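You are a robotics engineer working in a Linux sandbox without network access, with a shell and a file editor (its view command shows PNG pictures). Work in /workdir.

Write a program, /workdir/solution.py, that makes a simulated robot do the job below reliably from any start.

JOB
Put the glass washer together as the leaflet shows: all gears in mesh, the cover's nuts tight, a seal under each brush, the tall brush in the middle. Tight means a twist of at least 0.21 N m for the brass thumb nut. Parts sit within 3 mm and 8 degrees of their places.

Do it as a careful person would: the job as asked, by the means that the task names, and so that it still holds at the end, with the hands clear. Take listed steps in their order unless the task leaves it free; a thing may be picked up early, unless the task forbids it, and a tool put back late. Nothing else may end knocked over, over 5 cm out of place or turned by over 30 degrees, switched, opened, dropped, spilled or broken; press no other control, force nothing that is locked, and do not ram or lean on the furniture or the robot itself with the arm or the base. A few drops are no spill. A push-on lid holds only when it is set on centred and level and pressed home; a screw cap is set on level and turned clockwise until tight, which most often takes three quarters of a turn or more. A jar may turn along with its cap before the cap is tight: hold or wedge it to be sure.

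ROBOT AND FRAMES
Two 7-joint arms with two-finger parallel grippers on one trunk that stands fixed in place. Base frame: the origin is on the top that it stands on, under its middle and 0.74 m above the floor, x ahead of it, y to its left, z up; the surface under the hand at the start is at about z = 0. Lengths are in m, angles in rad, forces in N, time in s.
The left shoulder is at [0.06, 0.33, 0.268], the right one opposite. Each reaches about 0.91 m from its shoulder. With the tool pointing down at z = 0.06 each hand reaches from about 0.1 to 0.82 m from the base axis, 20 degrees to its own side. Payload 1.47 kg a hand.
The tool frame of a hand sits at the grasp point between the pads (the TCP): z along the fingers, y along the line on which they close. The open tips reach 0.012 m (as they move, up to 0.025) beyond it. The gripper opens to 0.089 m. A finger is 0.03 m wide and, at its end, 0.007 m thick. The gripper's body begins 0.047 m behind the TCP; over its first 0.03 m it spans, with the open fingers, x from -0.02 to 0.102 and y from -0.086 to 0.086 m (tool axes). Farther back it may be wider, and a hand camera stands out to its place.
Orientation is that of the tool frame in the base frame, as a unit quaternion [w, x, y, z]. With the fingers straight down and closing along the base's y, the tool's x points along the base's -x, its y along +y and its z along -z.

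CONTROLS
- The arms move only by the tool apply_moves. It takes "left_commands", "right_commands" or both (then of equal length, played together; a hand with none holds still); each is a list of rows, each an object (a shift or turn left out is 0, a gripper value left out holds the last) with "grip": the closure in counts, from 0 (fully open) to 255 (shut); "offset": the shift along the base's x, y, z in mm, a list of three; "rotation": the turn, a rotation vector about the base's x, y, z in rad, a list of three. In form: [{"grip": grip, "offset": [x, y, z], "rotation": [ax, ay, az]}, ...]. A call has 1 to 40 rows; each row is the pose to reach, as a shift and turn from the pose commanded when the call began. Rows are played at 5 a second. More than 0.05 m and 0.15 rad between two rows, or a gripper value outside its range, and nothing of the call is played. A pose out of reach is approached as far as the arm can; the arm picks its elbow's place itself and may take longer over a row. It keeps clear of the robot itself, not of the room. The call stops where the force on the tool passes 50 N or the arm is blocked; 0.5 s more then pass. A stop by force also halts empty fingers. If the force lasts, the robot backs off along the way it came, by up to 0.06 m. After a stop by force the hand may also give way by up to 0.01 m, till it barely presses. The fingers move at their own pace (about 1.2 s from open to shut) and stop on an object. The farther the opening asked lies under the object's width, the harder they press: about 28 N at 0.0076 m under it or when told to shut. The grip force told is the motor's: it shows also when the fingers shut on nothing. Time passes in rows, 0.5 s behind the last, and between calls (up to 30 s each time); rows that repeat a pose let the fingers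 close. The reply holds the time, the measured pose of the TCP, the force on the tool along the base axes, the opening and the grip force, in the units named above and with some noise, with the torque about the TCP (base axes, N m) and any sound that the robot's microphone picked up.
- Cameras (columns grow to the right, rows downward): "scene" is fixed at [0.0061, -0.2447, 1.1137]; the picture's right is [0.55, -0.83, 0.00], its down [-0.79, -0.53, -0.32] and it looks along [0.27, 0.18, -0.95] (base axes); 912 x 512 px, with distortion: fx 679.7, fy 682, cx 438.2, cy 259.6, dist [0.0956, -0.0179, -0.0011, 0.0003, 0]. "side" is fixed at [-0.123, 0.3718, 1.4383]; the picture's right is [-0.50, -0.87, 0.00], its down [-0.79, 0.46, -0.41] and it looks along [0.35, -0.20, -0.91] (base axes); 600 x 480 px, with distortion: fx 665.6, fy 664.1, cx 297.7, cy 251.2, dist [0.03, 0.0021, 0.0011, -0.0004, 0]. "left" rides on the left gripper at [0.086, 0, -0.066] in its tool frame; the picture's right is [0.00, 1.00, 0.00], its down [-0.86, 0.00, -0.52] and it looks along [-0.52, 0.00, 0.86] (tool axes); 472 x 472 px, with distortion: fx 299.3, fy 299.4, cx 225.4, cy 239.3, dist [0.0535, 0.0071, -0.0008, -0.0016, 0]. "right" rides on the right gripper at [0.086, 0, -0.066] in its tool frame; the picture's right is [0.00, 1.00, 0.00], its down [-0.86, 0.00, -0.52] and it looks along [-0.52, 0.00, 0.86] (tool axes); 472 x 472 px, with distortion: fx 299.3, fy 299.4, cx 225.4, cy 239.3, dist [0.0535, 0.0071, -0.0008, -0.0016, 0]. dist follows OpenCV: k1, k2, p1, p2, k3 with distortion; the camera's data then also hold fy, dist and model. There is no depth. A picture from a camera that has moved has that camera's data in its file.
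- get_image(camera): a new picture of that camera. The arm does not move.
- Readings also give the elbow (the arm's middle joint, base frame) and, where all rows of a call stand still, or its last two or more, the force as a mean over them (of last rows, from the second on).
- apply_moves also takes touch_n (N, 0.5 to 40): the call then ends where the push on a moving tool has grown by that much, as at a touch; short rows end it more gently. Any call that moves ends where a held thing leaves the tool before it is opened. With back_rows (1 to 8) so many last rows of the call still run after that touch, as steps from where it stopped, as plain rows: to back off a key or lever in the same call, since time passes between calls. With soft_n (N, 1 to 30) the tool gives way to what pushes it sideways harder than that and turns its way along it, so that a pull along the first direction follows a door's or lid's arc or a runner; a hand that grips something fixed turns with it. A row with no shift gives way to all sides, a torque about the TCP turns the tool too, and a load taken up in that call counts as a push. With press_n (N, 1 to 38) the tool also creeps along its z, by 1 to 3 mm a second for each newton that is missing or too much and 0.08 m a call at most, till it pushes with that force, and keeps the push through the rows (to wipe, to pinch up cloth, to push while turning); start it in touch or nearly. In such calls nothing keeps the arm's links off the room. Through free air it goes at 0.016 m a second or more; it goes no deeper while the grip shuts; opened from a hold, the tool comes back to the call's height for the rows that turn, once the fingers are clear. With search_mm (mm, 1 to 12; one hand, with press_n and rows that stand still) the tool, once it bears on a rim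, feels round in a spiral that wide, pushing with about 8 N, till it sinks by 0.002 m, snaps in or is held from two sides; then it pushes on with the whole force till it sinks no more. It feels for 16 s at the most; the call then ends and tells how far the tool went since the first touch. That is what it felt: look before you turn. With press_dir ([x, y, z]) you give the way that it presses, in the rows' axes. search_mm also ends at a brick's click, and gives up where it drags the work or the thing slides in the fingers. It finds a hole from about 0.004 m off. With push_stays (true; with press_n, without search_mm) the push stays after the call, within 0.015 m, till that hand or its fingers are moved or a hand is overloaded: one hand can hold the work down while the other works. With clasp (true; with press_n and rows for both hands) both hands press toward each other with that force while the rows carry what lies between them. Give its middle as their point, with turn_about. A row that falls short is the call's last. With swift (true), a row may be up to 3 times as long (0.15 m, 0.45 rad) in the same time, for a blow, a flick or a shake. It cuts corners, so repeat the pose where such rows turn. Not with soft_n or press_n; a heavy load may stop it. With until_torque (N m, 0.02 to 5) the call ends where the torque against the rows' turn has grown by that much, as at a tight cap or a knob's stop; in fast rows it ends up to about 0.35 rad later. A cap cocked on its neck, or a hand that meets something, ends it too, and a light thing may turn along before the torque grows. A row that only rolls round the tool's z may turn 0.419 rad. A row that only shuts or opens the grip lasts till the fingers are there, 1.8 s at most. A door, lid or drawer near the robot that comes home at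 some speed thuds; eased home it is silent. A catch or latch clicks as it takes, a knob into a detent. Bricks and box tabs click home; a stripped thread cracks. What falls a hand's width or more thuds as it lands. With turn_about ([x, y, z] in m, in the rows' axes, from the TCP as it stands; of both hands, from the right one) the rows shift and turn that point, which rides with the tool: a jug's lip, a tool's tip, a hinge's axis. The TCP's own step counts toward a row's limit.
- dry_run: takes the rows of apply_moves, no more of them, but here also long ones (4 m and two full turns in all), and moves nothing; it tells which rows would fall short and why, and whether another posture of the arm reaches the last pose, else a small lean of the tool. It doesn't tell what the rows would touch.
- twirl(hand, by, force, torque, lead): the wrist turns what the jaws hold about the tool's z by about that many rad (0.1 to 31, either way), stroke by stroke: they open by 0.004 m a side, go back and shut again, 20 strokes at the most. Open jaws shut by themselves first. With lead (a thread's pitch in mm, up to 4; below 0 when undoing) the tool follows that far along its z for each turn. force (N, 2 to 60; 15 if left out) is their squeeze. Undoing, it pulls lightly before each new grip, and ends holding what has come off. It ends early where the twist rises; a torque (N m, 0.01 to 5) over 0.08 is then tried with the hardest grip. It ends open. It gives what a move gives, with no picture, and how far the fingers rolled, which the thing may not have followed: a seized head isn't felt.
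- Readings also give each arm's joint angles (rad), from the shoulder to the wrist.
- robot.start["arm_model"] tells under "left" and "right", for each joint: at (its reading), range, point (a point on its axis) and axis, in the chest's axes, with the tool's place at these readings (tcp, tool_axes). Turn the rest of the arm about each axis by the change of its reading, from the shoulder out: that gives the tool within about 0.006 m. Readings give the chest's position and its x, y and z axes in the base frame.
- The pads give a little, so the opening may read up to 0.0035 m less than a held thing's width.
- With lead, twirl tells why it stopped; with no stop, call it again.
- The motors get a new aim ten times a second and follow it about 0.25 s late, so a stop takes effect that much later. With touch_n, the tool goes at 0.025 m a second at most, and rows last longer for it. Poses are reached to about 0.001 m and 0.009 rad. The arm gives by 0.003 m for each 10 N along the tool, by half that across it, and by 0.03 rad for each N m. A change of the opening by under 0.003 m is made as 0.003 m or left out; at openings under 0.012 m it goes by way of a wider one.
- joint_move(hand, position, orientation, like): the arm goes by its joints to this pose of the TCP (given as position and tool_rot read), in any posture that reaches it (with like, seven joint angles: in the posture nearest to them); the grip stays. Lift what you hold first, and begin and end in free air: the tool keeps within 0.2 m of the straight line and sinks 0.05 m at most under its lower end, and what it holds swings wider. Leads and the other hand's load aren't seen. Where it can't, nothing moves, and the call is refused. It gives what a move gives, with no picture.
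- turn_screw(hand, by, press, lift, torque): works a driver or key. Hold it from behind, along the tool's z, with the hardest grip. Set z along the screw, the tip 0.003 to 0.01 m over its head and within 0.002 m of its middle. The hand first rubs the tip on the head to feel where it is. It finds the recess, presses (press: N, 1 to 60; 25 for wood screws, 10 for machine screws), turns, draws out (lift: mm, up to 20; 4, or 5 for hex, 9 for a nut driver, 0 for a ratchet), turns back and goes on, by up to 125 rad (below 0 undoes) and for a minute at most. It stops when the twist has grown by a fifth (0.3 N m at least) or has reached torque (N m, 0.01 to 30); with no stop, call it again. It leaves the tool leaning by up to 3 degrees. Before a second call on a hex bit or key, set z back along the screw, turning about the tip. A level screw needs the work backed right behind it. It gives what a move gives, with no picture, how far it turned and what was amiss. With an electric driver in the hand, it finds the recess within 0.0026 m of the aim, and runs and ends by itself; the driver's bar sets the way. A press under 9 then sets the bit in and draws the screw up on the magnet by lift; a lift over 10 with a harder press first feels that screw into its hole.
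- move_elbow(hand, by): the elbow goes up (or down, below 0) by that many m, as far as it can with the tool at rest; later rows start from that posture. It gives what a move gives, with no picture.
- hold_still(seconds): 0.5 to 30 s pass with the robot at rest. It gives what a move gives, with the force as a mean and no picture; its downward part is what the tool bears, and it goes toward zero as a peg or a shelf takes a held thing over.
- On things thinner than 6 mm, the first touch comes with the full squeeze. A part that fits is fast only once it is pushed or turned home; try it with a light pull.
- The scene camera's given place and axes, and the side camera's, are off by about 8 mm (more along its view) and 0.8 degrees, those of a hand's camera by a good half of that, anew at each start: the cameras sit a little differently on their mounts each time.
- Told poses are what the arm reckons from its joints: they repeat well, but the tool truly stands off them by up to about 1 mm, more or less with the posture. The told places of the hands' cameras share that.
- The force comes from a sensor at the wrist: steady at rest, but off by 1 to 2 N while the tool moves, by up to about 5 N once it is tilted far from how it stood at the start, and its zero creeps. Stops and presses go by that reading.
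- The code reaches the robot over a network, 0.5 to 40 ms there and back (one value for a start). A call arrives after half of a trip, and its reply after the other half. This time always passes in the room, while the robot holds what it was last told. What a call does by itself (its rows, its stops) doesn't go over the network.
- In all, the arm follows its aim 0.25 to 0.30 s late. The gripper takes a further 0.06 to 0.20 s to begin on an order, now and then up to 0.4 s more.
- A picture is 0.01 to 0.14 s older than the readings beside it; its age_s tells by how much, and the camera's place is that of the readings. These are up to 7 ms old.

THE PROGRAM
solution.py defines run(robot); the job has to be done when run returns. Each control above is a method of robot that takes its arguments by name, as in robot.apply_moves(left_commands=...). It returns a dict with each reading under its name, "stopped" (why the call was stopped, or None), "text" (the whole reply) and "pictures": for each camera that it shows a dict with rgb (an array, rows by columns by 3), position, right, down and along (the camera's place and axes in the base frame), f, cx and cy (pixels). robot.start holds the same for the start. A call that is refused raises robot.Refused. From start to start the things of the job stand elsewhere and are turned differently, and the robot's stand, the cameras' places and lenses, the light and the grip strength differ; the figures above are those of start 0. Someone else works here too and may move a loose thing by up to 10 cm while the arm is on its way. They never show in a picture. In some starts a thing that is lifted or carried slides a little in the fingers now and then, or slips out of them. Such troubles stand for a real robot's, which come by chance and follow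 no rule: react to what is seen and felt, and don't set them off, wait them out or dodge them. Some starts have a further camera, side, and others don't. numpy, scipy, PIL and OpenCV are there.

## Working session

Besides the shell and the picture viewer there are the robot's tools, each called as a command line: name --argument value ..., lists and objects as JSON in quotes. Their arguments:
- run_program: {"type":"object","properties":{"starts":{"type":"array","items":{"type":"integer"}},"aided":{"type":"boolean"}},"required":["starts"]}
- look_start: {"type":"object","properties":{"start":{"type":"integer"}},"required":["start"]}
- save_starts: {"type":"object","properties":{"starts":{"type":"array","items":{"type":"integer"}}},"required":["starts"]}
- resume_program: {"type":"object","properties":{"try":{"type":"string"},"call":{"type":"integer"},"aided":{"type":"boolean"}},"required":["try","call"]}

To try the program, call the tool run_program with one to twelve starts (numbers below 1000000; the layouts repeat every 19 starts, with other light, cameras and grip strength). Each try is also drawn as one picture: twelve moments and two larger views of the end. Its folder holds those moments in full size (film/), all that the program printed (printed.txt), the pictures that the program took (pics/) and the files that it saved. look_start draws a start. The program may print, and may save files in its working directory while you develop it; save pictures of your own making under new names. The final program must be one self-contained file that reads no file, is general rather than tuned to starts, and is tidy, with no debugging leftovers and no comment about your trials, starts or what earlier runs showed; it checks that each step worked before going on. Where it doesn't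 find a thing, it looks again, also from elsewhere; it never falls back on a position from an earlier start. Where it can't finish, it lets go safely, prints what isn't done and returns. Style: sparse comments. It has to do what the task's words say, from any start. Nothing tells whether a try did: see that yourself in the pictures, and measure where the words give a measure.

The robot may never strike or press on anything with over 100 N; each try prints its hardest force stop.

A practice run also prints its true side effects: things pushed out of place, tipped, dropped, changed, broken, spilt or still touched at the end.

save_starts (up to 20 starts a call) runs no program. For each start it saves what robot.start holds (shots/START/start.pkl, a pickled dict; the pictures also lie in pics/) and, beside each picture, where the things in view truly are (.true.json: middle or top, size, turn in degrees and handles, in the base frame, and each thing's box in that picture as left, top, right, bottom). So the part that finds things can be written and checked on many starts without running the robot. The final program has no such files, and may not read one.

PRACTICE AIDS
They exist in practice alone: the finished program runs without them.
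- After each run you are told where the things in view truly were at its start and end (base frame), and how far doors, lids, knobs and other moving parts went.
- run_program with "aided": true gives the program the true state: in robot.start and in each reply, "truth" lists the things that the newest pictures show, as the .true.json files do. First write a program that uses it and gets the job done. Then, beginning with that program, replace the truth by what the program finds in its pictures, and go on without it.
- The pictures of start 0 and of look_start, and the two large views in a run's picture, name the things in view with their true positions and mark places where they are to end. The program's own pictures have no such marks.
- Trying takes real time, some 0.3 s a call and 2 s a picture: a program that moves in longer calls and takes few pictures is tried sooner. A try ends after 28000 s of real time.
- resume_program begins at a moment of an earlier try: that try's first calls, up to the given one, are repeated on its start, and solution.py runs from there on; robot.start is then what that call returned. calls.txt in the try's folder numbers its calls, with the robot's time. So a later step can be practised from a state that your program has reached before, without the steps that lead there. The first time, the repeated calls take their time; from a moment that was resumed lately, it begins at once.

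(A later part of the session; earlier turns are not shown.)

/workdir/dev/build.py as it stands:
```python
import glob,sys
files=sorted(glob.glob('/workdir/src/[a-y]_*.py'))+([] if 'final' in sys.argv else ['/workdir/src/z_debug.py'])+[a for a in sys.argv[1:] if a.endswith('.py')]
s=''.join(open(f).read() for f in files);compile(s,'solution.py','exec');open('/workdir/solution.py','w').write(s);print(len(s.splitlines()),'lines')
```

```bash
cd /workdir; cat src/a_shapes.py src/b_vision.py
```

```text
"""Puts the glass washer together. Lengths are in mm, headings and leans in degrees."""
from dataclasses import dataclass
from itertools import product

import cv2
import numpy as np
from scipy.spatial.transform import Rotation

inverse = np.linalg.inv
UP = np.array([0.0, 0.0, 1.0])


class Trouble(Exception):
    """A step did not work."""


class Refusal(Trouble):
    """The robot would not begin a move."""


# ---------------------------------------------------------------- geometry

def length(vectors):
    return np.linalg.norm(vectors, axis=-1)


def wrap(angle, period=360):
    return (angle + period / 2) % period - period / 2


def azimuth(vector):
    return np.degrees(np.arctan2(vector[1], vector[0]))


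def toward(heading):
    a = np.radians(heading)
    return np.stack([np.cos(a), np.sin(a), 0 * a], -1)


def turn(vector):
    return cv2.Rodrigues(np.array(vector, float))[0]


def turn_between(start, end):
    return Rotation.from_matrix(end[:3, :3] @ start[:3, :3].T).as_rotvec()


def frame(position=(0, 0, 0), rotation=np.eye(3)):
    pose = np.eye(4)
    pose[:3, :3], pose[:3, 3] = rotation, position
    return pose


def upright(x, y, z=0, yaw=0):
    return frame((x, y, z), turn(np.radians(yaw) * UP))


def nudge(change):
    """A small shift in mm and turn in mrad."""
    return frame(change[:3], turn(np.array(change[3:6]) / 1000))


def nudged(pose, change):
    return frame(pose[:3, 3] + change[:3], nudge(change)[:3, :3] @ pose[:3, :3])


def raised(pose, by):
    return frame(by * UP) @ pose


def at_height(pose, z):
    return raised(pose, z - pose[2, 3])


def spun(pose, by):
    return frame(pose[:3, 3], turn(np.radians(by) * UP) @ pose[:3, :3])


def carry(pose, points):
    return np.asarray(points) @ pose[:3, :3].T + pose[:3, 3]


def apart(a, b):
    return length(a[:2, 3] - b[:2, 3])


def tool_pose(position, heading, lean=0):
    """The camera sits toward the heading; a positive lean swings the fingers that way."""
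    down = turn(np.radians(heading) * UP) @ np.diag([1.0, -1.0, -1.0])
    return frame(position, down @ turn([0, np.radians(lean), 0]))


def heading_of(tool):
    return wrap(azimuth(tool[:, 1]) + 90)


# ---------------------------------------------------------------- the parts

@dataclass(eq=False)
class Piece:
    """A convex bit of a part, and how its outline stands out in a picture."""
    points: np.ndarray
    contrast: str = None
    level: float = None     # higher pieces hide lower ones
    foot: float = -np.inf   # the outline counts from this height up

    def __post_init__(self):
        if self.level is None:
            self.level = self.points[:, 2].max()


@dataclass(eq=False)
class Kind:
    name: str
    count: int
    pieces: list
    blocks: list       # the room that it takes up
    width: float = 0   # between the pads
    hold: float = 0    # height of the fingertips over its underside
    period: float = 0  # turn that maps it onto itself, 0 if it is round
    play: float = 2    # how far over its seat it may seem to stop

    def __post_init__(self):
        self.height = max(top for *_, top in self.blocks)
        self.radius = length(self.blocks[0][2:4]) + self.blocks[0][4]
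        self.opening = max(self.width + 9, 34)


@dataclass(eq=False)
class Part:
    kind: Kind
    pose: np.ndarray

    @property
    def position(self):
        return self.pose[:3, 3]


def rings(*profile, at=(0, 0), n=24):
    around = toward(np.arange(n) * 360 / n)
    return np.vstack([radius * around + (*at, z) for radius, z in profile])


def box(xs, ys, zs):
    return np.array(list(product(xs, ys, zs)), float)


def teeth(count, *flank):
    tooth = [(r, side * w, z) for r, w in flank for side in (-1, 1) for z in (2.2, 9.8)]
    tooth = np.vstack([tooth, box((flank[0][0], flank[-1][0] - .7), (-.4, .4), (0, 12))])
    return [Piece(carry(upright(0, 0, 0, k * 360 / count), tooth), 'any') for k in range(count)]


def block(radius, top, at=(0, 0), half=(0, 0)):
    """An upright box with rounded corners."""
    return (*at, *half, radius, top)


def rim(w, h, radius, top):
    return [block(radius, top, at, half) for s in (-1, 1) for at, half in (((s * w, 0), (0, h)), ((0, s * h), (w, 0)))]


def brush(name, count, height):
    pieces = [Piece(rings((23, 5), (23, height - 25)), 'fuzzy'),
              Piece(rings((11, height - 22.4), (11, height - 3), (8, height)), 'any'),
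              Piece(rings((8, height)), 'any', height + .1)]
    return Kind(name, count, pieces, [block(28, height - 21), block(11, height)], 22, height - 19, play=9)


PITCH = 40.85
PINS = [(PITCH, PITCH), (0, 0), (-PITCH, PITCH), (-PITCH, -PITCH), (PITCH, -PITCH)]
DRIVE_PIN = (89.0, PITCH)
STUDS = [(-102.85, 0), (102.85, 0)]
TRAY_TOP, FLOOR, RIM, PIN_TOP, DRIVE_PIN_TOP, STUD_TOP, SHAFT_TOP = 5, 50, 68, 80.5, 66.5, 88, 135
PLATE, BOSS, THREAD = 4.7, 20.7, 1

BASE = Kind('base', 1,
            [Piece(box((-124.6, 124.6), (-86.7, 86.7), [RIM]), 'dark', FLOOR),
             Piece(box((-124.6, 124.6), (-86.7, 86.7), (0, RIM)), None, FLOOR),
             Piece(rings((2.9, DRIVE_PIN_TOP - 1.3), (1.9, DRIVE_PIN_TOP), at=DRIVE_PIN), 'glint')]
            + [Piece(rings((4, PIN_TOP - 2), (2.5, PIN_TOP), at=p), 'glint') for p in PINS]
            + [Piece(rings((3, 72), (3, STUD_TOP - 1), (2, STUD_TOP), at=p), 'any', foot=74) for p in STUDS],
            [block(0, FLOOR - 10, half=(124, 86)), *rim(122, 84, 2.6, RIM)]
            + [block(4, PIN_TOP, p) for p in PINS] + [block(5, STUD_TOP, p) for p in STUDS], period=360)
PINION = Kind('pinion', 1,
              [Piece(rings((13.3, 0), (13.3, 12)), 'any'), Piece(rings((3.9, 16)), 'any'),
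               *teeth(8, (12, 3.5), (19.3, 2.9), (23.3, 1))],
              [block(23, 12), block(8, 16)], 43.5, 2.5, 45)
GEAR = Kind('gear', 5,
            [Piece(rings((23.4, 0), (23.4, 12)), 'any'), Piece(rings((7, 12), (7, 82), (4.2, 85)), 'any', foot=50),
             *teeth(12, (22, 3.9), (29.7, 2.7), (33, 1.2))],
            [block(33, 12), block(7, 85)], 14, 50, 30)
COVER = Kind('cover', 1,
             [Piece(box((-125, 125), (-87, 87), (0, PLATE)), 'any'), Piece(rings((19, BOSS)), 'any'),
              Piece(rings((7.9, BOSS + .1)), 'dark')]
             + [Piece(rings((7.9, PLATE + .1), at=p), 'dark') for p in PINS if any(p)]
             + [Piece(rings((3.9, PLATE + .1), at=p), 'dark') for p in STUDS],
             [block(0, 0, half=(125, 87)), block(19, BOSS)], 38, 6.5, 180)
NUT = Kind('nut', 2,
           [Piece(rings((13.8, 4), (13.8, 15.2)), 'any'), Piece(rings((13.8, 15.3)), 'any'),
            Piece(rings((4.15, 15.4)), 'dark')], [block(14, 15.3)], 28, 4)
SEAL = Kind('seal', 5,
            [Piece(rings((12.2, 0), (12.2, 9.9)), 'any'), Piece(rings((12.25, 10)), 'any'),
             Piece(rings((8.5, 10.1)), 'any')], [block(12.25, 10)], 24.5, 2)
SHORT_BRUSH = brush('short brush', 4, 110.7)
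TALL_BRUSH = brush('tall brush', 1, 150.7)
LOOSE_KINDS = TALL_BRUSH, SHORT_BRUSH, GEAR, COVER, PINION, NUT, SEAL
SHAFT = Kind('shaft', 5, [Piece(rings((7, 95), (7, SHAFT_TOP - 3), (4.2, SHAFT_TOP)), 'any', foot=105),
                          Piece(rings((4.2, SHAFT_TOP)), 'any', SHAFT_TOP + .1)], [block(7, SHAFT_TOP)])


def fingertip(gap):
    """How far the fingers reach beyond the TCP at this opening."""
    return np.sqrt(55 ** 2 - (gap / 2 - 9) ** 2) - 29.9


def finger_pieces(gap):
    tip, half = fingertip(gap), gap / 2

    def plate(width, ys, end):
        return np.vstack([box((-width, width), ys, (tip - 50, end - 2)), box((2 - width, width - 2), ys, [end])])

    knuckle = np.vstack([box((-10, 17), (half + 2, half + 17), [tip - 40]),
                         box((-10, 17), (half + 1, half + 50), [tip - 68]),
                         box([20], (4 + half / 3, 60), [-50])])
    one = [Piece(plate(15.07, (half + .12, half + 2), tip - .98), 'dark', 1000),
           Piece(plate(15.54, (half + 2, half + 7.07), tip - .13), 'dark', 1000),
           Piece(box((-10, 11), (half + 4, half + 13.5), (tip - 50, tip - 10.5)), None, 1001),
           Piece(knuckle, None, 1001)]
    return one + [Piece(piece.points * (1, -1, 1), piece.contrast, piece.level) for piece in one]


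def hand_discs(gap):
    """The hand's underside, as x, y, z and radius in the tool frame."""
    tip, half = fingertip(gap), gap / 2
    one = [(x, half + 3.5, tip, 3.5) for x in (-12, -6, 0, 6, 12)]
    one += [(x, half + y, tip - z, 6) for x in (-7, 7)
            for y, z in ((7, 11), (7, 25), (10, 40), (19, 48), (30, 56), (41, 64))]
    one += [(1, 24, -47, 26), (21, 44, -47, 6), (-18, 44, -47, 6), (0, 20, -90, 33), (0, 20, -140, 38)]
    one += [(x, 0, z, 13) for x, z in ((45, -70), (64, -60), (80, -47), (92, -47), (92, -85))]
    one += [(x, 13, z, 14) for x in (-40, -58) for z in (-100, -150)] + [(0, 15, -200, 48)]
    return np.vstack([one, np.multiply(one, (1, -1, 1, 1))])


# ---------------------------------------------------------------- measuring in pictures

MOUNT = frame((86.4, 0, -66), turn([0, -0.5436, 0]) @ turn(np.pi / 2 * UP))


@dataclass
class Trace:
    """Points along an outline, with their pixels and outward normals."""
    contrast: str
    points: np.ndarray
    pixels: np.ndarray
    normals: np.ndarray


class View:
    """A picture of a hand camera."""

    def __init__(self, picture, position, gap, mount):
        axes = np.stack([picture['right'], picture['down'], picture['along']], 1)
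        self.tool = frame(position, Rotation.from_matrix(axes).as_matrix() @ MOUNT[:3, :3].T)
        self.gap, self.mount = gap, mount
        self.focal = np.array([picture['f'], picture.get('fy', picture['f'])])
        self.centre = np.array([picture['cx'], picture['cy']])
        self.distortion = np.array(picture.get('dist', [0] * 5), float)
        self.rgb = picture['rgb'].astype(np.float32)
        grey = self.rgb.mean(2)
        self.channels = {'any': self.rgb, 'dark': -grey, 'glint': 80 * np.log(grey + 10),
                         'fuzzy': cv2.GaussianBlur(-160 * np.log(grey + 20), (0, 0), 2)}

    @property
    def camera(self):
        return self.tool @ self.mount

    def pixels(self, points):
        """Projects points that are given in the camera's frame."""
        x, y = np.clip(points[:, :2] / np.maximum(points[:, 2:], 1), -4, 4).T
        k1, k2, p1, p2, k3 = self.distortion
        r = np.minimum(x * x + y * y, 2)
        gain = 1 + r * (k1 + r * (k2 + r * k3)) + 2 * (p1 * y + p2 * x)
        return np.c_[x * gain + p2 * r, y * gain + p1 * r] * self.focal + self.centre

    def project(self, points):
        return self.pixels(carry(inverse(self.camera), points))

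    def layers(self, parts, hand=True):
        """For each pixel, the level of the highest known piece that covers it."""
        image = np.full(self.rgb.shape[:2], -100, np.float32)
        for pieces, pose in [(p.kind.pieces, p.pose) for p in parts] + hand * [(finger_pieces(self.gap), self.tool)]:
            self.outlines(pieces, inverse(self.camera) @ pose, pose[2, 3], image)
        return image

    def outlines(self, pieces, relative, z, layers, step=1.5):
        """Paints pieces into the layers; gives points along their outlines, as pixels too, and their normals."""
        found = []
        for piece in pieces:
            points = piece.points
            seen = carry(relative, points)
            if seen[:, 2].max() < 30:
                continue
            if seen[:, 2].min() < 20:
                points = clipped(points, seen[:, 2] - 20)
                seen = carry(relative, points)
            flat = seen[:, :2] / seen[:, 2:] * self.focal
            hull = cv2.convexHull(flat.astype(np.float32), returnPoints=False)[:, 0]
            hull = np.r_[hull, hull[0]]
            way = np.r_[0, np.cumsum(length(np.diff(flat[hull], axis=0)))]
            stops = np.linspace(0, way[-1], int(np.clip(way[-1] / step, 6, 1500)), endpoint=False)
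            weighted = np.c_[points[hull], np.ones(len(hull))] / seen[hull, 2:]
            weighted = np.stack([np.interp(stops, way, column) for column in weighted.T], 1)
            points = weighted[:, :3] / weighted[:, 3:]
            pixels = self.pixels(carry(relative, points))
            along = np.roll(pixels, -1, 0) - np.roll(pixels, 1, 0)
            paint(layers, pixels, z + piece.level)
            found.append((piece, points, pixels, along[:, ::-1] * (1, -1) / (length(along)[:, None] + 1e-9)))
        return found

    def traces(self, pieces, relative, z, layers):
        """The outlines that nothing hides, one trace for each sort of contrast."""
        layers, rows = layers.copy(), {}
        for piece, points, pixels, normals in self.outlines(pieces, relative, z, layers):
            level = z + piece.level
            free = ((points[:, 2] > piece.foot) & (sample(layers, pixels + 2 * normals, np.inf) < level - .05)
                    & (sample(layers, pixels - 1.5 * normals, np.inf) < level + .05))
            if piece.contrast and free.any():
                rows.setdefault(piece.contrast, []).append(np.c_[points, pixels, normals][free])
        return [Trace(contrast, *np.hsplit(np.vstack(group), [3, 5])) for contrast, group in rows.items()]

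    def steps(self, trace, shifts, width):
        """The step in the picture across each point of a trace, for rows of shifts."""
        inner, outer = (cv2.remap(self.channels[trace.contrast],
                                  (trace.pixels + side * width * trace.normals + shifts).astype(np.float32), None,
                                  cv2.INTER_LINEAR if width > 1 else cv2.INTER_CUBIC, borderMode=cv2.BORDER_REPLICATE)
                        for side in (-1, 1))
        return length(inner - outer) / 1.7 if trace.contrast == 'any' else inner - outer

    def edges(self, trace, reach):
        """Offsets along the normals to the best edges nearby, and their weights."""
        weight = .2 if trace.contrast == 'fuzzy' else 1
        reach += 5 * (1 - weight)
        offsets = np.arange(-reach, reach + .01, .25)
        steps = self.steps(trace, offsets[:, None, None] * trace.normals, .75)
        peaks = (steps[1:-1] >= steps[:-2]) & (steps[1:-1] >= steps[2:])
        best = np.argmax(peaks * steps[1:-1] * np.exp(-.35 * (offsets[1:-1, None] / reach) ** 2), 0)
        columns = np.arange(len(best))
        before, top, after = (steps[best + k, columns] for k in range(3))
        fine = np.clip(.5 * (before - after) / np.minimum(before - 2 * top + after, -1e-6), -1, 1)
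        return offsets[best + 1] + .25 * fine, weight * (peaks[best, columns] & (top > 4))

    def share(self, traces):
        """How much of the sharp outlines lies on edges."""
        edges = [self.edges(trace, 3) for trace in traces if trace.contrast != 'fuzzy']
        return np.concatenate([np.zeros(8)] + [weights * (abs(offsets) < 1.2) for offsets, weights in edges]).mean()


def clipped(points, depth):
    """What remains of a convex set of points where depth is positive."""
    front, back = depth > 0, depth <= 0
    share = depth[front, None] / (depth[front, None] - depth[back])
    cuts = points[front, None] + share[..., None] * (points[back] - points[front, None])
    return np.vstack([points[front], cuts.reshape(-1, 3)])


def sample(image, pixels, outside=0):
    column, row = np.round(pixels).astype(int).T
    inside = (column > 1) & (row > 1) & (column < image.shape[1] - 2) & (row < image.shape[0] - 2)
    return np.where(inside, image[row * inside, column * inside], outside)


def paint(layers, outline, level):
    low = np.clip(outline.min(0), 0, layers.shape[::-1]).astype(int)
    high = np.clip(outline.max(0) + 2, 0, layers.shape[::-1]).astype(int)
    window = layers[low[1]:high[1], low[0]:high[0]]
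    if window.size:
        mask = cv2.fillPoly(np.zeros(window.shape, np.uint8), [np.round(outline - low).astype(np.int32)], 1)
        window[(mask > 0) & (window < level)] = level


class Fit:
    """Finds the parameters that lay outlines on edges.

    A sight is (view, pieces, z, layers); relatives(parameters) gives each one's pose in its camera's frame.
    """

    def __init__(self, sights, relatives, count):
        self.sights, self.relatives, self.x = sights, relatives, np.zeros(count)

    def traces(self):
        return [view.traces(pieces, relative, z, layers)
                for (view, pieces, z, layers), relative in zip(self.sights, self.relatives(self.x))]

    def flows(self):
        """Each trace with its view, and how its pixels move with each parameter."""
        nearby = [self.relatives(self.x + change / 100) for change in np.eye(len(self.x))]
        return [(view, trace, 100 * np.stack([view.pixels(carry(p, trace.points)) - trace.pixels for p in poses]))
                for (view, *_), traces, poses in zip(self.sights, self.traces(), zip(*nearby)) for trace in traces]

    def search(self, ranges, blur=1.7):
        """Tries many values within the ranges, ever closer round the best ones."""
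        flows = [(view, Trace(t.contrast, t.points[::k], t.pixels[::k], t.normals[::k]), flow[:, ::k], k ** .5)
                 for view, t, flow in self.flows() for k in [len(t.points) // 150 + 1]]
        dice, best = np.random.default_rng(0), np.zeros((30, len(self.x)))
        for size, width, count in ((1, blur, 80), (.15, blur ** .5, 25), (.05, 1.1, 15)):
            trials = np.vstack([best, *(best + size * np.multiply(ranges, dice.uniform(-1, 1, (count, *best.shape))))])
            scores = sum(weight * np.tanh(view.steps(trace, np.tensordot(trials, flow, 1), width) / 15).sum(1)
                         for view, trace, flow, weight in flows)
            best = trials[np.argsort(-scores * np.ones(len(trials)), kind='stable')[:30]]
        self.x = self.x + best[0]
        return self

    def refine(self, spread, reaches=(4, 3, 2, 1.5)):
        """Robust least squares; the last unknown is how far blur swells all outlines."""
        prior = np.diag(np.r_[spread, .1] ** -2.0)
        for reach in reaches:
            rows = [np.zeros((0, len(prior) + 1))]
            for view, trace, flow in self.flows():
                offsets, weights = view.edges(trace, reach)
                rows.append(np.c_[(flow * trace.normals).sum(2).T, np.ones(len(offsets)), offsets] * weights[:, None])
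            slopes, offsets = np.vstack(rows)[:, :-1], np.vstack(rows)[:, -1]
            step = np.zeros(len(prior))
            for _ in range(8):
                weighted = slopes.T / (1 + ((slopes @ step - offsets) * 3 / reach) ** 2)
                step = np.linalg.solve(weighted @ slopes + prior, weighted @ offsets - prior @ np.r_[self.x, 0])
            self.x = self.x + step[:-1]
        return self

    def shares(self):
        return [view.share(traces) for (view, *_), traces in zip(self.sights, self.traces())]


def slid(pose, change):
    """Moved about on its support."""
    return nudged(pose, np.r_[change[:2], 0, 0, 0, change[2]])


def measure(view, part, others, slack):
    """Refines where a part stands; gives its pose and how well it matches."""
    kind = part.kind
    reach = apart(part.pose, view.camera) + kind.radius
    before = [other for other in others if other is not part and apart(other.pose, view.camera) - other.kind.radius < reach]
    sight = view, kind.pieces, part.position[2], view.layers(before)
    ranges = slack, slack, 1000 * min(slack / kind.radius, np.radians(kind.period / 2)) + .01
    fit = Fit([sight], lambda x: [inverse(view.camera) @ slid(part.pose, x)], 3).search(ranges).refine(ranges)
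    return slid(part.pose, fit.x), fit.shares()[0]


def measure_held(view, load, slide, spin, ranges, spread):
    """Refines how a part lies between the pads: shifted across, slid down, tipped and spun."""
    pads, down = frame((0, 0, fingertip(view.gap) - 8)), -load.pose[:3, 2]

    def shifted(x):
        shift = x[0] * np.cross((0, 1, 0), down) + (slide + x[1]) * down + (0, x[4], 0)
        return pads @ nudge([*shift, 0, x[2], 0]) @ inverse(pads) @ load.pose @ upright(0, 0, 0, spin + x[3])

    camera = inverse(view.mount) @ np.diag([1, view.gap / SEAL.width if load.kind is SEAL else 1, 1, 1])
    fit = Fit([(view, load.kind.pieces, 0, view.layers([]))], lambda x: [camera @ shifted(x)], 5)
    twist = 90 / load.kind.radius if load.kind.period else .001
    fit.search((*ranges, twist, 0)).refine((*spread, twist, .1))
    return shifted(fit.x), fit.shares()[0]


def calibrate(views, base=None, others=()):
    """Finds how the camera sits on the hand: from the fingers, and from the base seen from several sides."""
    mount = views[0].mount
    sights = [(view, finger_pieces(view.gap), 0, view.layers([], hand=False)) for view in views]
    if base is None:
        fit = Fit(sights, lambda x: [inverse(mount @ nudge(x))] * len(views), 6)
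        fit.search((12, 12, 24, 0, 0, 0), 4).search((2, 2, 4, 0, 0, 25)).refine([10] * 3 + [3] * 3)
        return mount @ nudge(fit.x), None

    def relatives(x):
        camera, place = inverse(mount @ nudge(x)), slid(base.pose, x[6:9])
        return [camera] * len(views) + [camera @ inverse(view.tool @ nudge(error)) @ place
                                        for view, error in zip(views, x[9:].reshape(-1, 6))]

    sights += [(view, BASE.pieces, 0, view.layers(others)) for view in views]
    spread = [10] * 8 + [50] + ([.2] * 3 + [.7] * 3) * len(views)
    x = Fit(sights, relatives, len(spread)).refine(spread, (6, 5, 4, 3, 2, 1.5, 1.5)).x
    return mount @ nudge(x), slid(base.pose, x[6:9])
```

```bash
cd /workdir; cat src/c_find.py src/d_bench.py src/e_arm.py src/z_debug.py
```

```text
# ---------------------------------------------------------------- finding parts

CELL = 2
GRID = np.stack(np.meshgrid(np.arange(-100, 700, CELL), np.arange(-800, 800, CELL), [0.0]), -1)[:, :, 0]
HUES = {SEAL: (-20, 10), PINION: (10, 29), NUT: (29, 62), TALL_BRUSH: (-155, -115), 'tray': (125, 175)}


def colour_mask(view, kind):
    rgb = cv2.GaussianBlur(view.rgb, (0, 0), .8)
    grey = rgb.mean(2)
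    plain = (grey > 70) & (grey < 235) & (np.ptp(rgb, axis=2) < .35 * grey) & (rgb[..., 1] < 1.07 * grey)
    white = np.median(np.vstack([rgb[plain], (150, 140, 130)]), 0)
    hue, saturation, value = cv2.split(cv2.cvtColor((rgb / white).astype(np.float32), cv2.COLOR_RGB2HSV))
    if kind is SHORT_BRUSH:
        return value < .42
    low, high = HUES[kind]
    vivid = {TALL_BRUSH: .6, 'tray': .22}.get(kind, .36)
    return (wrap(hue) > low) & (wrap(hue) < high) & (saturation > vivid) & (value > .2)


def top_view(views, images, layers, z, step=1):
    """The images blended on a level plane, leaving out what known things hide; NaN where unseen."""
    points = (GRID[::step, ::step] + z * UP).reshape(-1, 3)
    total = weights = 0
    for view, image, levels in zip(views, images, layers):
        pixels = view.project(points).astype(np.float32).reshape(len(GRID) // step, -1, 2)
        distance = length(points - view.camera[:3, 3]).reshape(pixels.shape[:2])
        free = (cv2.dilate(levels, np.ones((5, 5))) < z).astype(np.uint8)
        weight = cv2.remap(free, pixels, None, cv2.INTER_NEAREST) * (distance < 620) / distance ** 3
        total = total + weight * cv2.remap(image.astype(np.float32), pixels, None, cv2.INTER_LINEAR)
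        weights = weights + weight
    return total / np.where(weights > 0, weights, np.nan)


def ring_mean(image, inner, outer, waves=0):
    """For each cell, the mean over a ring round it, or the strength and phase of a wave along that ring."""
    side = np.arange(-(outer // CELL), outer // CELL + 1) * CELL
    offsets = side + 1j * side[:, None]
    ring = (abs(offsets) >= inner) & (abs(offsets) <= outer)
    kernel = ring * np.exp(1j * waves * np.angle(offsets)) / ring.sum()
    image = np.nan_to_num(image)
    return cv2.filter2D(image, -1, kernel.real) + (1j * cv2.filter2D(image, -1, kernel.imag) if waves else 0)


def peaks(score, least, spacing, most=10):
    score = np.nan_to_num(score)
    for _ in range(most):
        cell = np.unravel_index(score.argmax(), score.shape)
        if score[cell] < least:
            return
        yield cell
        cv2.circle(score, (int(cell[1]), int(cell[0])), spacing // CELL, 0, -1)


def spot_coloured(kind, views, layers, z):
    seen = top_view(views, [colour_mask(view, kind) for view in views], layers, z + 8)
    radius = int(kind.radius) + 2
    score = ring_mean(seen, 0, radius) - 2 * ring_mean(seen, radius + 5, radius + 10)
    return [upright(*GRID[cell]) for cell in peaks(score, .27, 24)]


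def spot_gears(kind, views, layers, z):
    grey = top_view(views, [view.channels['glint'] for view in views], layers, z + 9)
    seen = np.isfinite(grey) * 1.0
    detail = np.tanh((grey - ring_mean(grey, 0, 8) / (ring_mean(seen, 0, 8) + 1e-6)) / 5)
    wave = ring_mean(detail, 24, 31, 12)
    return [upright(*GRID[cell], np.angle(wave[cell], deg=True) / 12 + flip)
            for cell in peaks(abs(wave), .17, 50) for flip in (0, 15)]


def spot_brushes(kind, views, layers, z):
    masks = [colour_mask(view, kind) for view in views]
    slices = [top_view(views, masks, layers, z + h) for h in np.linspace(15, kind.height - 30, 4)]
    cap = top_view(views, [view.channels['glint'] for view in views], layers, z + kind.height)
    body = np.mean([ring_mean(cut, 13, 21) - .5 * ring_mean(cut, 32, 42) for cut in slices], 0)
    score = body + np.clip(ring_mean(cap, 0, 8) - ring_mean(cap, 13, 19), -50, 50) / 250
    return [upright(*GRID[cell]) for cell in peaks(score * (body > .35), .55, 44)]


def spot_plates(kind, views, layers, z):
    """Looks for the rectangle that base and cover share."""
    corners = kind.pieces[0].points
    grey = top_view(views, [view.rgb[..., 0] ** .5 for view in views], layers, z + corners[:, 2].max(), 2)
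    down, across = np.gradient(cv2.GaussianBlur(grey, (5, 5), 1))
    slope = np.nan_to_num(across + 1j * down)
    grain = np.fft.fft2(slope ** 2 / (abs(slope) ** 2 + .03))
    (w, h, _), run = corners.max(0), np.linspace(-1, 1, 50)
    outline = np.r_[w + 1j * h * run, -w + 1j * h * run, w * run + 1j * h, w * run - 1j * h] / (2 * CELL)
    found = []
    for yaw in np.arange(0, 180, 2.5):
        spin, template = np.exp(1j * np.radians(yaw)), np.zeros(grey.shape, complex)
        cells = np.round(outline * spin)
        np.add.at(template, (cells.imag.astype(int), cells.real.astype(int)), np.repeat([1, -1], 100) * spin ** 2 / 200)
        score = np.fft.ifft2(grain * np.fft.fft2(template).conj()).real
        found += [(score[cell], upright(*GRID[::2, ::2][cell], yaw)) for cell in peaks(score, .3, 10, 4)]
    poses = []
    for _, pose in sorted(found, key=lambda item: -item[0]):
        if all(apart(pose, other) > 12 for other in poses):
            poses.append(pose)
    return poses[:8]


SPOTTERS = {BASE: spot_plates, COVER: spot_plates, GEAR: spot_gears, TALL_BRUSH: spot_brushes, SHORT_BRUSH: spot_brushes}


def find_trays(views):
    green = top_view(views, [colour_mask(view, 'tray') for view in views], [view.layers([]) for view in views], 10)
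    mask = cv2.morphologyEx((green > .4).astype(np.uint8), cv2.MORPH_CLOSE, np.ones((25, 25)))
    outlines = cv2.findContours(mask, cv2.RETR_EXTERNAL, cv2.CHAIN_APPROX_SIMPLE)[0]
    return [(upright(*GRID[0, 0, :2] + CELL * np.array(centre), 0, yaw), np.array(size) * CELL / 2)
            for centre, size, yaw in map(cv2.minAreaRect, outlines) if min(size) * CELL > 150]


def sighting(part, views, layers, others, slack):
    """Measures a part in the views that show it best; gives its pose, how well it matches and how much shows."""
    points = carry(part.pose, np.vstack([piece.points for piece in part.kind.pieces[:2]]))
    shown = [(sample(levels, view.project(points), np.inf) < points[:, 2]).mean() for view, levels in zip(views, layers)]
    worth = [seen ** 3 / length(view.camera[:3, 3] - part.position) for view, seen in zip(views, shown)]
    pose, share = max((measure(views[k], part, others, slack) for k in np.argsort(worth)[-2:]
                       if worth[k] >= .6 * max(worth)), key=lambda result: result[1])
    return pose, share, max(shown)


def find(kind, views, others, z, support=None):
    """The parts of a kind that stand at about a height, best first; support gives the height under a place."""
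    layers = [view.layers(others) for view in views]
    scored = []
    for pose in SPOTTERS.get(kind, spot_coloured)(kind, views, layers, z):
        part = Part(kind, at_height(pose, support(pose) if support else z))
        if abs(part.position[2] - z) < 6:
            part.pose, share, _ = sighting(part, views, layers, others, 10)
            scored.append((share, part))
    found = []
    for share, part in sorted(scored, key=lambda item: -item[0]):
        alone = all(apart(part.pose, other.pose) > .8 * (min(kind.radius, 30) + min(other.kind.radius, 25))
                    for other in found + others if abs(other.position[2] - z) < 15)
        if alone and share > {BASE: .72, COVER: .75, GEAR: .55, SEAL: .6, NUT: .6}.get(kind, .52):
            found.append(part)
    return found


def hints(kind, views, layers):
    """Points in space that may be a part's middle; for a gear, its wheel; for the cover, the mouth of its boss."""
    if kind is COVER:
        images = [view.channels['glint'] for view in views]
    elif kind is GEAR:
        images = [cv2.morphologyEx(np.maximum(view.rgb.min(2), 90), cv2.MORPH_GRADIENT, np.ones((3, 3))) > 16 for view in views]
    else:
        images = [colour_mask(view, kind) for view in views]
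    heights, scores = np.arange(10, 161, 6 if kind is COVER else 12), []
    for z in heights:
        seen = top_view(views, images, layers, z)
        if kind is COVER:
            around = ring_mean(seen, 10, 16)
            scores.append(around - ring_mean(seen, 0, 6) - 2 * abs(ring_mean(seen ** 2, 10, 16) - around ** 2) ** .5)
        else:
            scores.append(ring_mean(seen ** 3, 0, max(kind.radius, kind.height / 3) // 2 * 2))
    return [GRID[cell] + heights[np.argmax(scores, 0)[cell]] * UP
            for cell in peaks(np.max(scores, 0) * (abs(GRID[..., 0] - 320) < 240), .01, 50, 5)]


def find_held(view, load):
    """The pose of a part in the hand, where it may have slid or spun, and how well it matches."""
    kind = load.kind
    lever = max(length(load.position) - 15, kind.radius)
    pose, share = measure_held(view, load, 3, 0, (0, 6, 3000 / lever), (.05, 9, 3))
    spins = np.arange(0, min(kind.period / 2, 20) + 1, 200 / kind.radius)
    for slide, spin in sorted(product(np.arange(-11, kind.height - kind.hold, 7), {*spins, *-spins}), key=length):
        if share < (.8 if slide > 0 and not spin else .66):
            other = measure_held(view, load, slide, spin, (5, 6, 8000 / lever), (3, 15, 200))
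            pose, share = other if other[1] > max(share + .12, .68) else (pose, share)
    return pose, share


# ---------------------------------------------------------------- the bench

NICHE_WIDTH, NICHE_FRONT, NICHE_HEIGHT = 490, 303, 607  # room that the arms may count on, before they see more
TRUNK = [block(30, 80, half=(55, 0)), block(25, 600), block(56, 330, (60, 330)), block(56, 330, (60, -330))]


class Bench:
    """What is known to stand where."""

    def __init__(self):
        self.base = None
        self.loose = []
        self.fitted = []  # posed in the frame of the base
        self.trays = []
        self.furniture = []
        self.cover_place = None
        self.pegs = []  # left bare by the brushes
        self.snags = []  # tool poses in which the hand met something

    def mark_leaflet(self, cover):
        """The leaflet leans back from just behind the cover's tray, with the wall behind it."""
        steps = [block(0, top, (215 + top / 2.2, 0), (120, 270)) for top in range(60, 361, 60)]
        self.cover_place = cover.pose
        self.furniture = [(upright(*cover.position[:2]), steps + [block(0, 600, (500, 0), (190, 1500))])]

    def assembly(self):
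        return [Part(part.kind, self.base.pose @ part.pose) for part in self.fitted]

    def parts(self):
        return ([self.base] if self.base else []) + self.assembly() + self.loose

    def missing(self, kind):
        return kind.count - sum(part.kind is kind for part in self.fitted + self.loose)

    def landmark(self):
        """What shows where the washer stands, and the height of what falls onto it."""
        covers = [part for part in self.assembly() if part.kind is COVER]
        return (covers[0], RIM + PLATE) if covers else (self.base, FLOOR)

    def support(self, pose):
        def within(at, half):
            return (abs(carry(inverse(at), pose[:3, 3]))[:2] < half).all()

        if within(self.base.pose, BASE.blocks[0][2:4]):
            return self.landmark()[1]
        return TRAY_TOP * any(within(*tray) for tray in self.trays)

    def free_place(self, near):
        """A place on a tray with room round it."""
        def merit(place):
            gaps = [apart(place, part.pose) - part.kind.radius for part in self.parts()]
            return min([110] + gaps + [2 * apart(place, peg) for peg in self.pegs]) - apart(place, near) / 15

        return max((at @ upright(x, y, TRAY_TOP) for at, half in self.trays
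                    for x, y in product(*np.linspace(50 - half, half - 50, 11).T)), key=merit)

    def extent(self, side):
        """How far to the left (1) or right (-1) there is room."""
        edges = [side * carry(at, box((-w, w), (-h, h), [0]))[:, 1] for at, (w, h) in self.trays]
        return max([NICHE_WIDTH] + [edge.max() + 170 for edge in edges])

    def crowding(self, tools, discs, margin, without=None):
        """A cost for each tool pose, for coming near known things or low over unknown ground."""
        groups = [(at, [block(0, -99, half=half), *rim(half[0] - 4, half[1] - 4, 4, 14)]) for at, half in self.trays]
        groups += [(p.pose, p.kind.blocks if p is not without else [block(p.kind.radius, -99)]) for p in self.parts()]
        groups += [(upright(0, 0), TRUNK)] + [(at, [block(5, 30)]) for at in self.pegs]
        points = tools[:, None, :3, 3] + discs[:, :3] @ tools[:, :3, :3].transpose(0, 2, 1)
        cost, outside = np.zeros(len(tools)), np.inf
        for index, (pose, blocks) in enumerate(groups + self.furniture):
            local = carry(inverse(pose), points)
            for x, y, w, h, radius, top in blocks:
                beside = length(np.maximum(abs(local[..., :2] - (x, y)) - (w, h), 0)) - radius
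                outside = np.minimum(outside, beside) if index < len(groups) else outside
                clearance = np.maximum(beside - discs[:, 3], local[..., 2] - top).min(1)
                cost += np.maximum(1 - clearance / margin, 0) ** 2 * 10 + np.interp(clearance, (-1, 1), (10, 0))
        for snag in self.snags:
            cost += np.maximum(15 - length((tools - snag)[:, :2, 3]) - 80 * length((tools - snag)[:, :3, 0]), 0)
        unknown = np.interp(outside + np.minimum(discs[:, 3], 26), (15, 35, 70, 300), (-99, 120, 135, 170))
        return cost + np.maximum(unknown - points[..., 2], 0).max(1) / 8


# ---------------------------------------------------------------- the arms

WIDE = 88.9


class Arm:
    def __init__(self, robot, name, bench):
        self.robot, self.name, self.bench = robot, name, bench
        self.side = 1 if name == 'left' else -1
        model = {key: np.array(value) for key, value in robot.start['arm_model'][name].items()}
        chest = frame(1000 * np.array(robot.start['chest position']), np.array(robot.start['chest axes']).T)
        self.axes = model['axis'] @ chest[:3, :3].T
        self.pivots = carry(chest, 1000 * model['point'])
        self.home = chest @ frame(1000 * model['tcp'], model['tool_axes'].T)
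        self.home_joints, self.limits = model['at'], model['range'].T
        self.shoulder = self.pivots[0]
        self.mount = MOUNT
        self.load = None  # posed in the tool frame
        self.barred = []  # postures in which the arm met something
        self.read(robot.start)
        self.aim = self.pose

    def read(self, reply):
        def value(key):
            return np.array(reply[f'{self.name}_{key}'])

        self.pose = frame(1000 * value('position'), Rotation.from_quat(np.roll(value('tool_rot'), -1)).as_matrix())
        self.gap, self.joints = 1000 * float(value('finger_gap')), value('joint angles')
        self.wrench, self.squeeze = np.r_[value('contact_force'), value('ft_torque')], value('grip_force')

    def chain(self, joints):
        """Tool poses, joint axes and pivots for rows of joint angles."""
        link, axes, pivots = np.tile(np.eye(4), (len(joints), 1, 1)), [], []
        for axis, pivot, angles in zip(self.axes, self.pivots, (joints - self.home_joints).T):
            axes.append(link[:, :3, :3] @ axis)
            pivots.append(link[:, :3, :3] @ pivot + link[:, :3, 3])
            link[:, :3, :3] = link[:, :3, :3] @ Rotation.from_rotvec(np.outer(angles, axis)).as_matrix()
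            link[:, :3, 3] = pivots[-1] - link[:, :3, :3] @ pivot
        return link @ self.home, np.stack(axes, 1), np.stack(pivots, 1)

    def solve(self, joints, goals, rounds, free=1):
        """Follows the goals with the least change of the joints; also gives what is left and the last Jacobian."""
        for _ in range(rounds):
            tools, axes, pivots = self.chain(joints)
            turns = Rotation.from_matrix(goals[:, :3, :3] @ tools[:, :3, :3].transpose(0, 2, 1)).as_rotvec()
            error = np.c_[(goals - tools)[:, :3, 3] / 300, turns]
            slopes = np.dstack([np.cross(axes, tools[:, None, :3, 3] - pivots) / 300, axes]).transpose(0, 2, 1) * free
            back = slopes.transpose(0, 2, 1)
            step = (back @ np.linalg.solve(slopes @ back + 1e-4 * np.eye(6), error[..., None]))[..., 0]
            joints = joints + step / np.maximum(abs(step).max(1, keepdims=True) / .3, 1)
        return joints, 300 * length(error), slopes

    def strain(self, joints):
        """A cost for each posture, for leaving the room, stretching or nearing a joint's end."""
        tools, axes, pivots = self.chain(joints)
        elbow, wrist = pivots[:, 3], pivots[:, 5]
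        forearm = axes[:, 4] * np.sign(((elbow - wrist) * axes[:, 4]).sum(1, keepdims=True))
        balls = [(elbow - 55 * axes[:, 3], 58), (elbow + 15 * axes[:, 3], 58),
                 *[(wrist + d * forearm, r) for d, r in ((0, 55), (60, 64), (120, 74), (180, 76), (240, 70))],
                 *[(tools[:, :3] @ (x, 0, z, 1), r) for x, z, r in ((0, -235, 45), (0, -60, 90), (90, -66, 25))]]
        extents, cost = (self.bench.extent(1), self.bench.extent(-1)), 0
        for centre, radius in balls:
            x, y, z = centre.T
            ahead, above = x - NICHE_FRONT, z - NICHE_HEIGHT
            shelf = np.maximum(np.minimum(ahead, above), 0) - np.hypot(np.minimum(ahead, 0), np.minimum(above, 0))
            robot = np.maximum(105 - np.hypot(x - self.shoulder[0], y + self.shoulder[1]), 65 - np.hypot(x, y))
            cost = np.maximum(cost, radius + np.max([shelf, robot, y - extents[0], -y - extents[1]], 0))
        for posture in self.barred:
            cost = cost + 25 * np.maximum(1 - length((joints - posture)[:, :6]) / .6, 0)
        beyond = np.maximum(self.limits[0] - joints, joints - self.limits[1]).max(1)
        return cost + 200 * np.maximum(beyond + .15, 0) + 20 * np.maximum(1 - joints[:, 3], 0)

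    def postures(self, goals, rises=()):
        """For each tool pose, the best way to hold the elbow for it and for rises from it, and its cost."""
        way = np.sign(self.axes[0, 2])
        outward = azimuth((goals[:, :3, 3] - 250 * goals[:, :3, 2] - self.shoulder).T)
        joints = np.tile([0, -.2, 0, 2.2, 0, 1.2, 0], (len(goals), 1))
        joints[:, 0] = way * np.radians(outward)
        joints[:, 6] = -way * np.radians(wrap(azimuth(goals[:, :3, 1].T) + 90 - outward))
        joints, _, _ = self.solve(joints, goals, 12, np.arange(7) != 2)
        count, goals, joints = len(goals), np.tile(goals, (2, 1, 1)), np.tile(joints, (2, 1))
        swing, options = np.outer(np.repeat([1, -1], count), np.eye(7)[2]), []
        for step in range(13):
            joints, miss, slopes = self.solve(joints, goals, 3)
            reached = [(joints, miss)] + [self.solve(joints, raised(goals, rise), 4)[:2] for rise in rises]
            cost = np.max([self.strain(angles) + np.maximum(short - 1, 0) for angles, short in reached], 0)
            options += [np.c_[cost + .4 * step, joints].reshape(2, count, 8)]
            idle = np.linalg.svd(slopes)[2][:, -1]
            swing = idle * np.where((idle * swing).sum(1, keepdims=True) < 0, -1, 1)
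            joints = joints + .22 * swing
        options = np.vstack(options)
        best = options[options[..., 0].argmin(0), np.arange(count)]
        return best[:, 1:], best[:, 0] + best[:, 7] ** 2 / 3

    def discs(self):
        discs = hand_discs(self.gap)
        if self.load:
            ends = carry(self.load.pose, [(0, 0, 0), (0, 0, self.load.kind.height)])
            discs = np.vstack([discs, np.c_[ends, [self.load.kind.radius] * 2]])
        return discs

    def route(self, goal, dip):
        """Postures to swing through: from above where the tool is to above the goal."""
        def hazard(stops):
            joints = np.vstack([np.linspace(a, b, 22) for a, b in zip(stops, stops[1:])])
            tools = self.chain(joints)[0]
            costs = self.strain(joints) + 2 * self.bench.crowding(tools, self.discs(), 14)
            effort = tools[:, 2, 3].mean() / 60 + len(stops) + 100 * max(stops[1:, 3].max() - 2.92, 0)
            return costs.max() - min(costs[0], present) + costs.mean() / 2 + effort

        present = self.strain(self.joints[None])[0]
        ends = np.vstack([self.joints, self.postures(goal[None], (-dip, np.clip(240 - goal[2, 3], 0, 80)))[0]])
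        heights = range(70, 390, 20)
        lifts = np.array([at_height(end, max(z, end[2, 3])) for z in heights for end in (self.pose, goal)])
        routes = list(self.solve(np.tile(ends, (len(heights), 1)), lifts, 7)[0].reshape(-1, 2, 7))
        best = min(routes, key=hazard)
        if hazard(best) > 10:
            middles = self.chain(np.mean(routes, 1))[0]
            detours = [(stops, at_height(frame((x, 0, 0)) @ middle, max(z, 200, goal[2, 3])))
                       for stops, middle, z in zip(routes, middles, heights) for x in (-120, -60, 0, 90)]
            vias = self.postures(np.array([pose for _, pose in detours]))[0]
            best = min([best] + [np.insert(stops, 1, via, 0) for (stops, _), via in zip(detours, vias)], key=hazard)
        return best, hazard(best)

    def command(self, control, **arguments):
        """Runs a control; tells why it stopped early, if it did."""
        try:
            reply = getattr(self.robot, control)(**arguments)
        except self.robot.Refused as refusal:
            raise Refusal(f'the {self.name} arm refused a move: {refusal}') from None
        self.read(reply)
        stopped = reply['stopped'] or ''
        if stopped:
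            self.aim = self.pose
        if 'blocked' in stopped:
            self.barred.append(self.joints)
        if 'blocked' in stopped or 'its limit' in stopped:
            raise Trouble(stopped)
        if self.load and (self.gap < self.load.kind.width - 9 or self.squeeze < .4):
            raise Trouble(f'the {self.load.kind.name} slipped out of the hand')
        return stopped

    def follow(self, poses, gap=None, **options):
        """Plays poses as rows; tells whether they ended at a touch."""
        rows = [{'offset': (pose - self.aim)[:3, 3].tolist(), 'rotation': turn_between(self.aim, pose).tolist()}
                for pose in poses]
        if gap is not None:
            rows[0]['grip'] = float(np.clip(255 * (1 - gap / WIDE), 0, 255))
        stopped = self.command('apply_moves', **{f'{self.name}_commands': rows}, **options)
        if 'left the tool' in stopped:  # also told when a light hold merely eases
            nearest = np.argmin([length((pose - self.pose)[:3, 3]) + 50 * length(turn_between(self.pose, pose))
                                 for pose in poses])
            return self.follow(poses[nearest:], gap, **options)
        if not stopped:
            self.aim = poses[-1]
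        return bool(stopped)

    def line(self, goal, step=35, **options):
        shift, swing = (goal - self.aim)[:3, 3], turn_between(self.aim, goal)
        count = min(int(max(length(shift) / step, length(swing) / .14)) + 1, 40)
        return self.follow([nudged(self.aim, np.r_[shift, 1000 * swing] * k / count) for k in range(1, count + 1)],
                           **options)

    def rise(self, by, **options):
        self.line(raised(self.aim, by), **options)

    def lower(self, z, force, step=3):
        """Goes straight down to a height or a touch; gives the height reached."""
        start = self.aim
        if self.line(at_height(start, z), step, touch_n=force):
            self.aim = at_height(start, self.pose[2, 3])
        return self.pose[2, 3]

    def bear_down(self, z, force, step, at_rest):
        """Pushes down step by step to a height or a force, giving way sideways."""
        for _ in range(30):
            push = (self.wrench - at_rest)[:3]
            if self.pose[2, 3] < z or push[2] > force:
                return
            sink = min(.3 * (force + 6 - push[2]), step, self.pose[2, 3] - z + 1.5)
            self.line(frame(push * (.25, .25, 0) - sink * UP) @ self.aim, 3)

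    def feel_for_hole(self):
        self.follow([self.aim] * 2, press_n=8, press_dir=[0, 0, -1], search_mm=4)
        self.aim = self.pose

    def grip(self, gap):
        self.follow([self.aim], gap)

    def swing(self, joints, goal, splits=2):
        """Goes to a posture by the joints; failing that in stages, and the last bit in a straight line."""
        try:
            stopped = self.command('joint_move', hand=self.name, position=(goal[:3, 3] / 1000).tolist(),
                                   orientation=np.roll(Rotation.from_matrix(goal[:3, :3]).as_quat(), 1).tolist(),
                                   like=joints.tolist())
        except Refusal:
            stopped = True
        if stopped and splits:
            halfway = (self.joints + joints) / 2
            self.swing(halfway, self.chain(halfway[None])[0][0], splits - 1)
            self.swing(joints, goal, splits - 1)
        elif stopped:
            self.line(goal)
        else:
            self.aim = goal if length((goal - self.pose)[:3, 3]) < 3 else self.pose

    def climb(self, z):
        """Goes straight up, turning the camera away from the other arm if that is in the way."""
        for turned in (0, -40 * np.sign(heading_of(self.aim))):
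            self.line(spun(at_height(self.aim, z), turned))
            if self.pose[2, 3] > z - 6:
                return
            self.aim = self.pose
        raise Trouble(f'the {self.name} hand cannot rise')

    def travel(self, goal, gap=None, dip=0):
        """Goes to a pose, in a posture from which the tool can sink by the dip."""
        stops, hazard = self.route(goal, dip)
        if hazard > 60:
            raise Trouble(f'the {self.name} arm has no clear way')
        tools = self.chain(stops)[0]
        tools[-1] = at_height(goal, max(tools[-1, 2, 3] - 1, goal[2, 3]))
        if tools[0, 2, 3] > self.pose[2, 3] + 3:
            self.climb(tools[0, 2, 3])
        for joints, tool in zip(stops[1:], tools[1:]):
            self.swing(joints, tool)
        if length((goal - self.aim)[:3, 3]) > .5 or (gap is not None and abs(gap - self.gap) > 3):
            self.line(goal, gap=gap)

    def settle(self, goal, point):
        """Goes to a pose nearby, and trims the aim till a point that rides with the tool is where it should be."""
        self.line(goal, 15)
        for _ in range(2):
            error = (carry(goal, point) - carry(self.pose, point)) * (1, 1, 0)
            if length(error) < .75:
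                break
            self.line(frame(error) @ self.aim)

    def look(self):
        self.command('hold_still', seconds=.5)
        picture = self.robot.get_image(camera=self.name)['pictures'][self.name]
        return View(picture, self.pose[:3, 3], self.gap, self.mount)


# ======== development only
import pickle, sys, time, traceback
np.set_printoptions(precision=2, suppress=True, linewidth=250)
_L = open('log.txt', 'w'); _V = []; _T0 = time.time(); _S = {'n': 0, 't': 0}
def _log(*a): print(*a, file=_L, flush=True)
def _where(): return '/'.join(f.name for f in traceback.extract_stack()[:-2] if f.name in Job.__dict__ and f.name not in ('run', 'persist') or f.name in ('travel', 'settle', 'lower', 'grip', 'roll', 'rise', 'feel_for_hole', 'bear_down'))
def _lean(T): return np.degrees(np.arcsin(T[2, 0]))
def _hook(owner, name, after):
    f = owner[name] if isinstance(owner, dict) else getattr(owner, name)
    def g(*a, **k):
        x = f(*a, **k); after(x, *a, **k); return x
    owner.__setitem__(name, g) if isinstance(owner, dict) else setattr(owner, name, g)
def _read(x, arm, r):
    if not hasattr(arm, 'aim'): return
    _S['n'] += 1; _S['t'] = r['time']
    ex = {k: v for k, v in r.items() if k not in arm.robot.start and 'allow' not in k and 'mean' not in k and 'stop' not in k}
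    _log(f"{_S['n']} {r['time']:.1f} ({time.time() - _T0:.0f}) {arm.name[0]} {_where()}", arm.pose[:3, 3].round(1), f'h{heading_of(arm.pose):.1f}/{_lean(arm.pose):.1f} gap {arm.gap:.1f} g', r[arm.name + '_grip_force'], 'F', arm.wrench[:3], f'M {arm.wrench[5]:.2f}', 'q', arm.joints, f'st {arm.strain(arm.joints[None])[0]:.0f}', (r['stopped'] or '')[:130], ex or '')
_hook(Arm, 'read', _read)
def _pk(p): return p and (p.kind.name, p.pose.copy())
def _look(v, arm):
    _S['n'] += 1; b = arm.bench; v.n = _S['n']
    _V.append(dict(n=v.n, hand=arm.name, tag=_where(), position=v.tool[:3, 3].copy(), gap=v.gap, mount=v.mount, parts=[_pk(p) for p in b.parts()], load=_pk(arm.load), fitted=[_pk(p) for p in b.fitted], trays=b.trays))
_hook(Arm, 'look', _look)
def _measure(x, view, part, others, slack):
    if 'sighting' not in [f.name for f in traceback.extract_stack()]:
        _log(f'  MEASURE {view.n} {part.kind.name} slack {slack}', x[0][:3, 3], 'moved', (x[0] - part.pose)[:2, 3], f'{wrap(azimuth(x[0][:, 0]) - azimuth(part.pose[:, 0])):.2f} share {x[1]:.2f}')
_hook(globals(), 'measure', _measure)
_hook(globals(), 'measure_held', lambda x, v, l, *a: _log(f'  HELD {v.n} {l.kind.name}', (x[0] - l.pose)[:3, 3], (1000 * turn_between(l.pose, x[0])).round(), f'share {x[1]:.2f}'))
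_hook(globals(), 'calibrate', lambda x, v, b=None: _log('  MOUNT', (inverse(MOUNT) @ x[0])[:3, 3], 1000 * turn_between(np.eye(4), inverse(MOUNT) @ x[0])))
_hook(Job, 'take_stock', lambda x, j, v: _log('  STOCK', x, ' '.join('%s(%d,%d,%d)' % (p.kind.name[:2], *p.position) for p in j.bench.loose)))
_hook(Arm, 'route', lambda x, a, g, d: _log(f'  ROUTE hazard {x[1]:.1f} stops {len(x[0])}', x[0][-1]))
_hook(Job, 'plan_grasp', lambda x, j, a, p, s: _log('  PLAN', a.name, p.kind.name, p.position, np.array(x)))
_run = run
_print = print
def print(*a, **k):
    _print(*a, **k)
    if 'file' not in k: _print('PRINT', *a, file=_L, flush=True)
def run(robot):
    try: _run(robot)
    finally:
        pickle.dump(_V, open('views.pkl', 'wb')); print(f"sim {_S['t']:.0f} s, real {time.time() - _T0:.0f} s, cpu {time.process_time():.0f} s")
```

```bash
cd /workdir; cp -r src src_toppled_wip; rm -rf src; cp -r src_v5 src; python dev/build.py
```

```text
1508 lines
```

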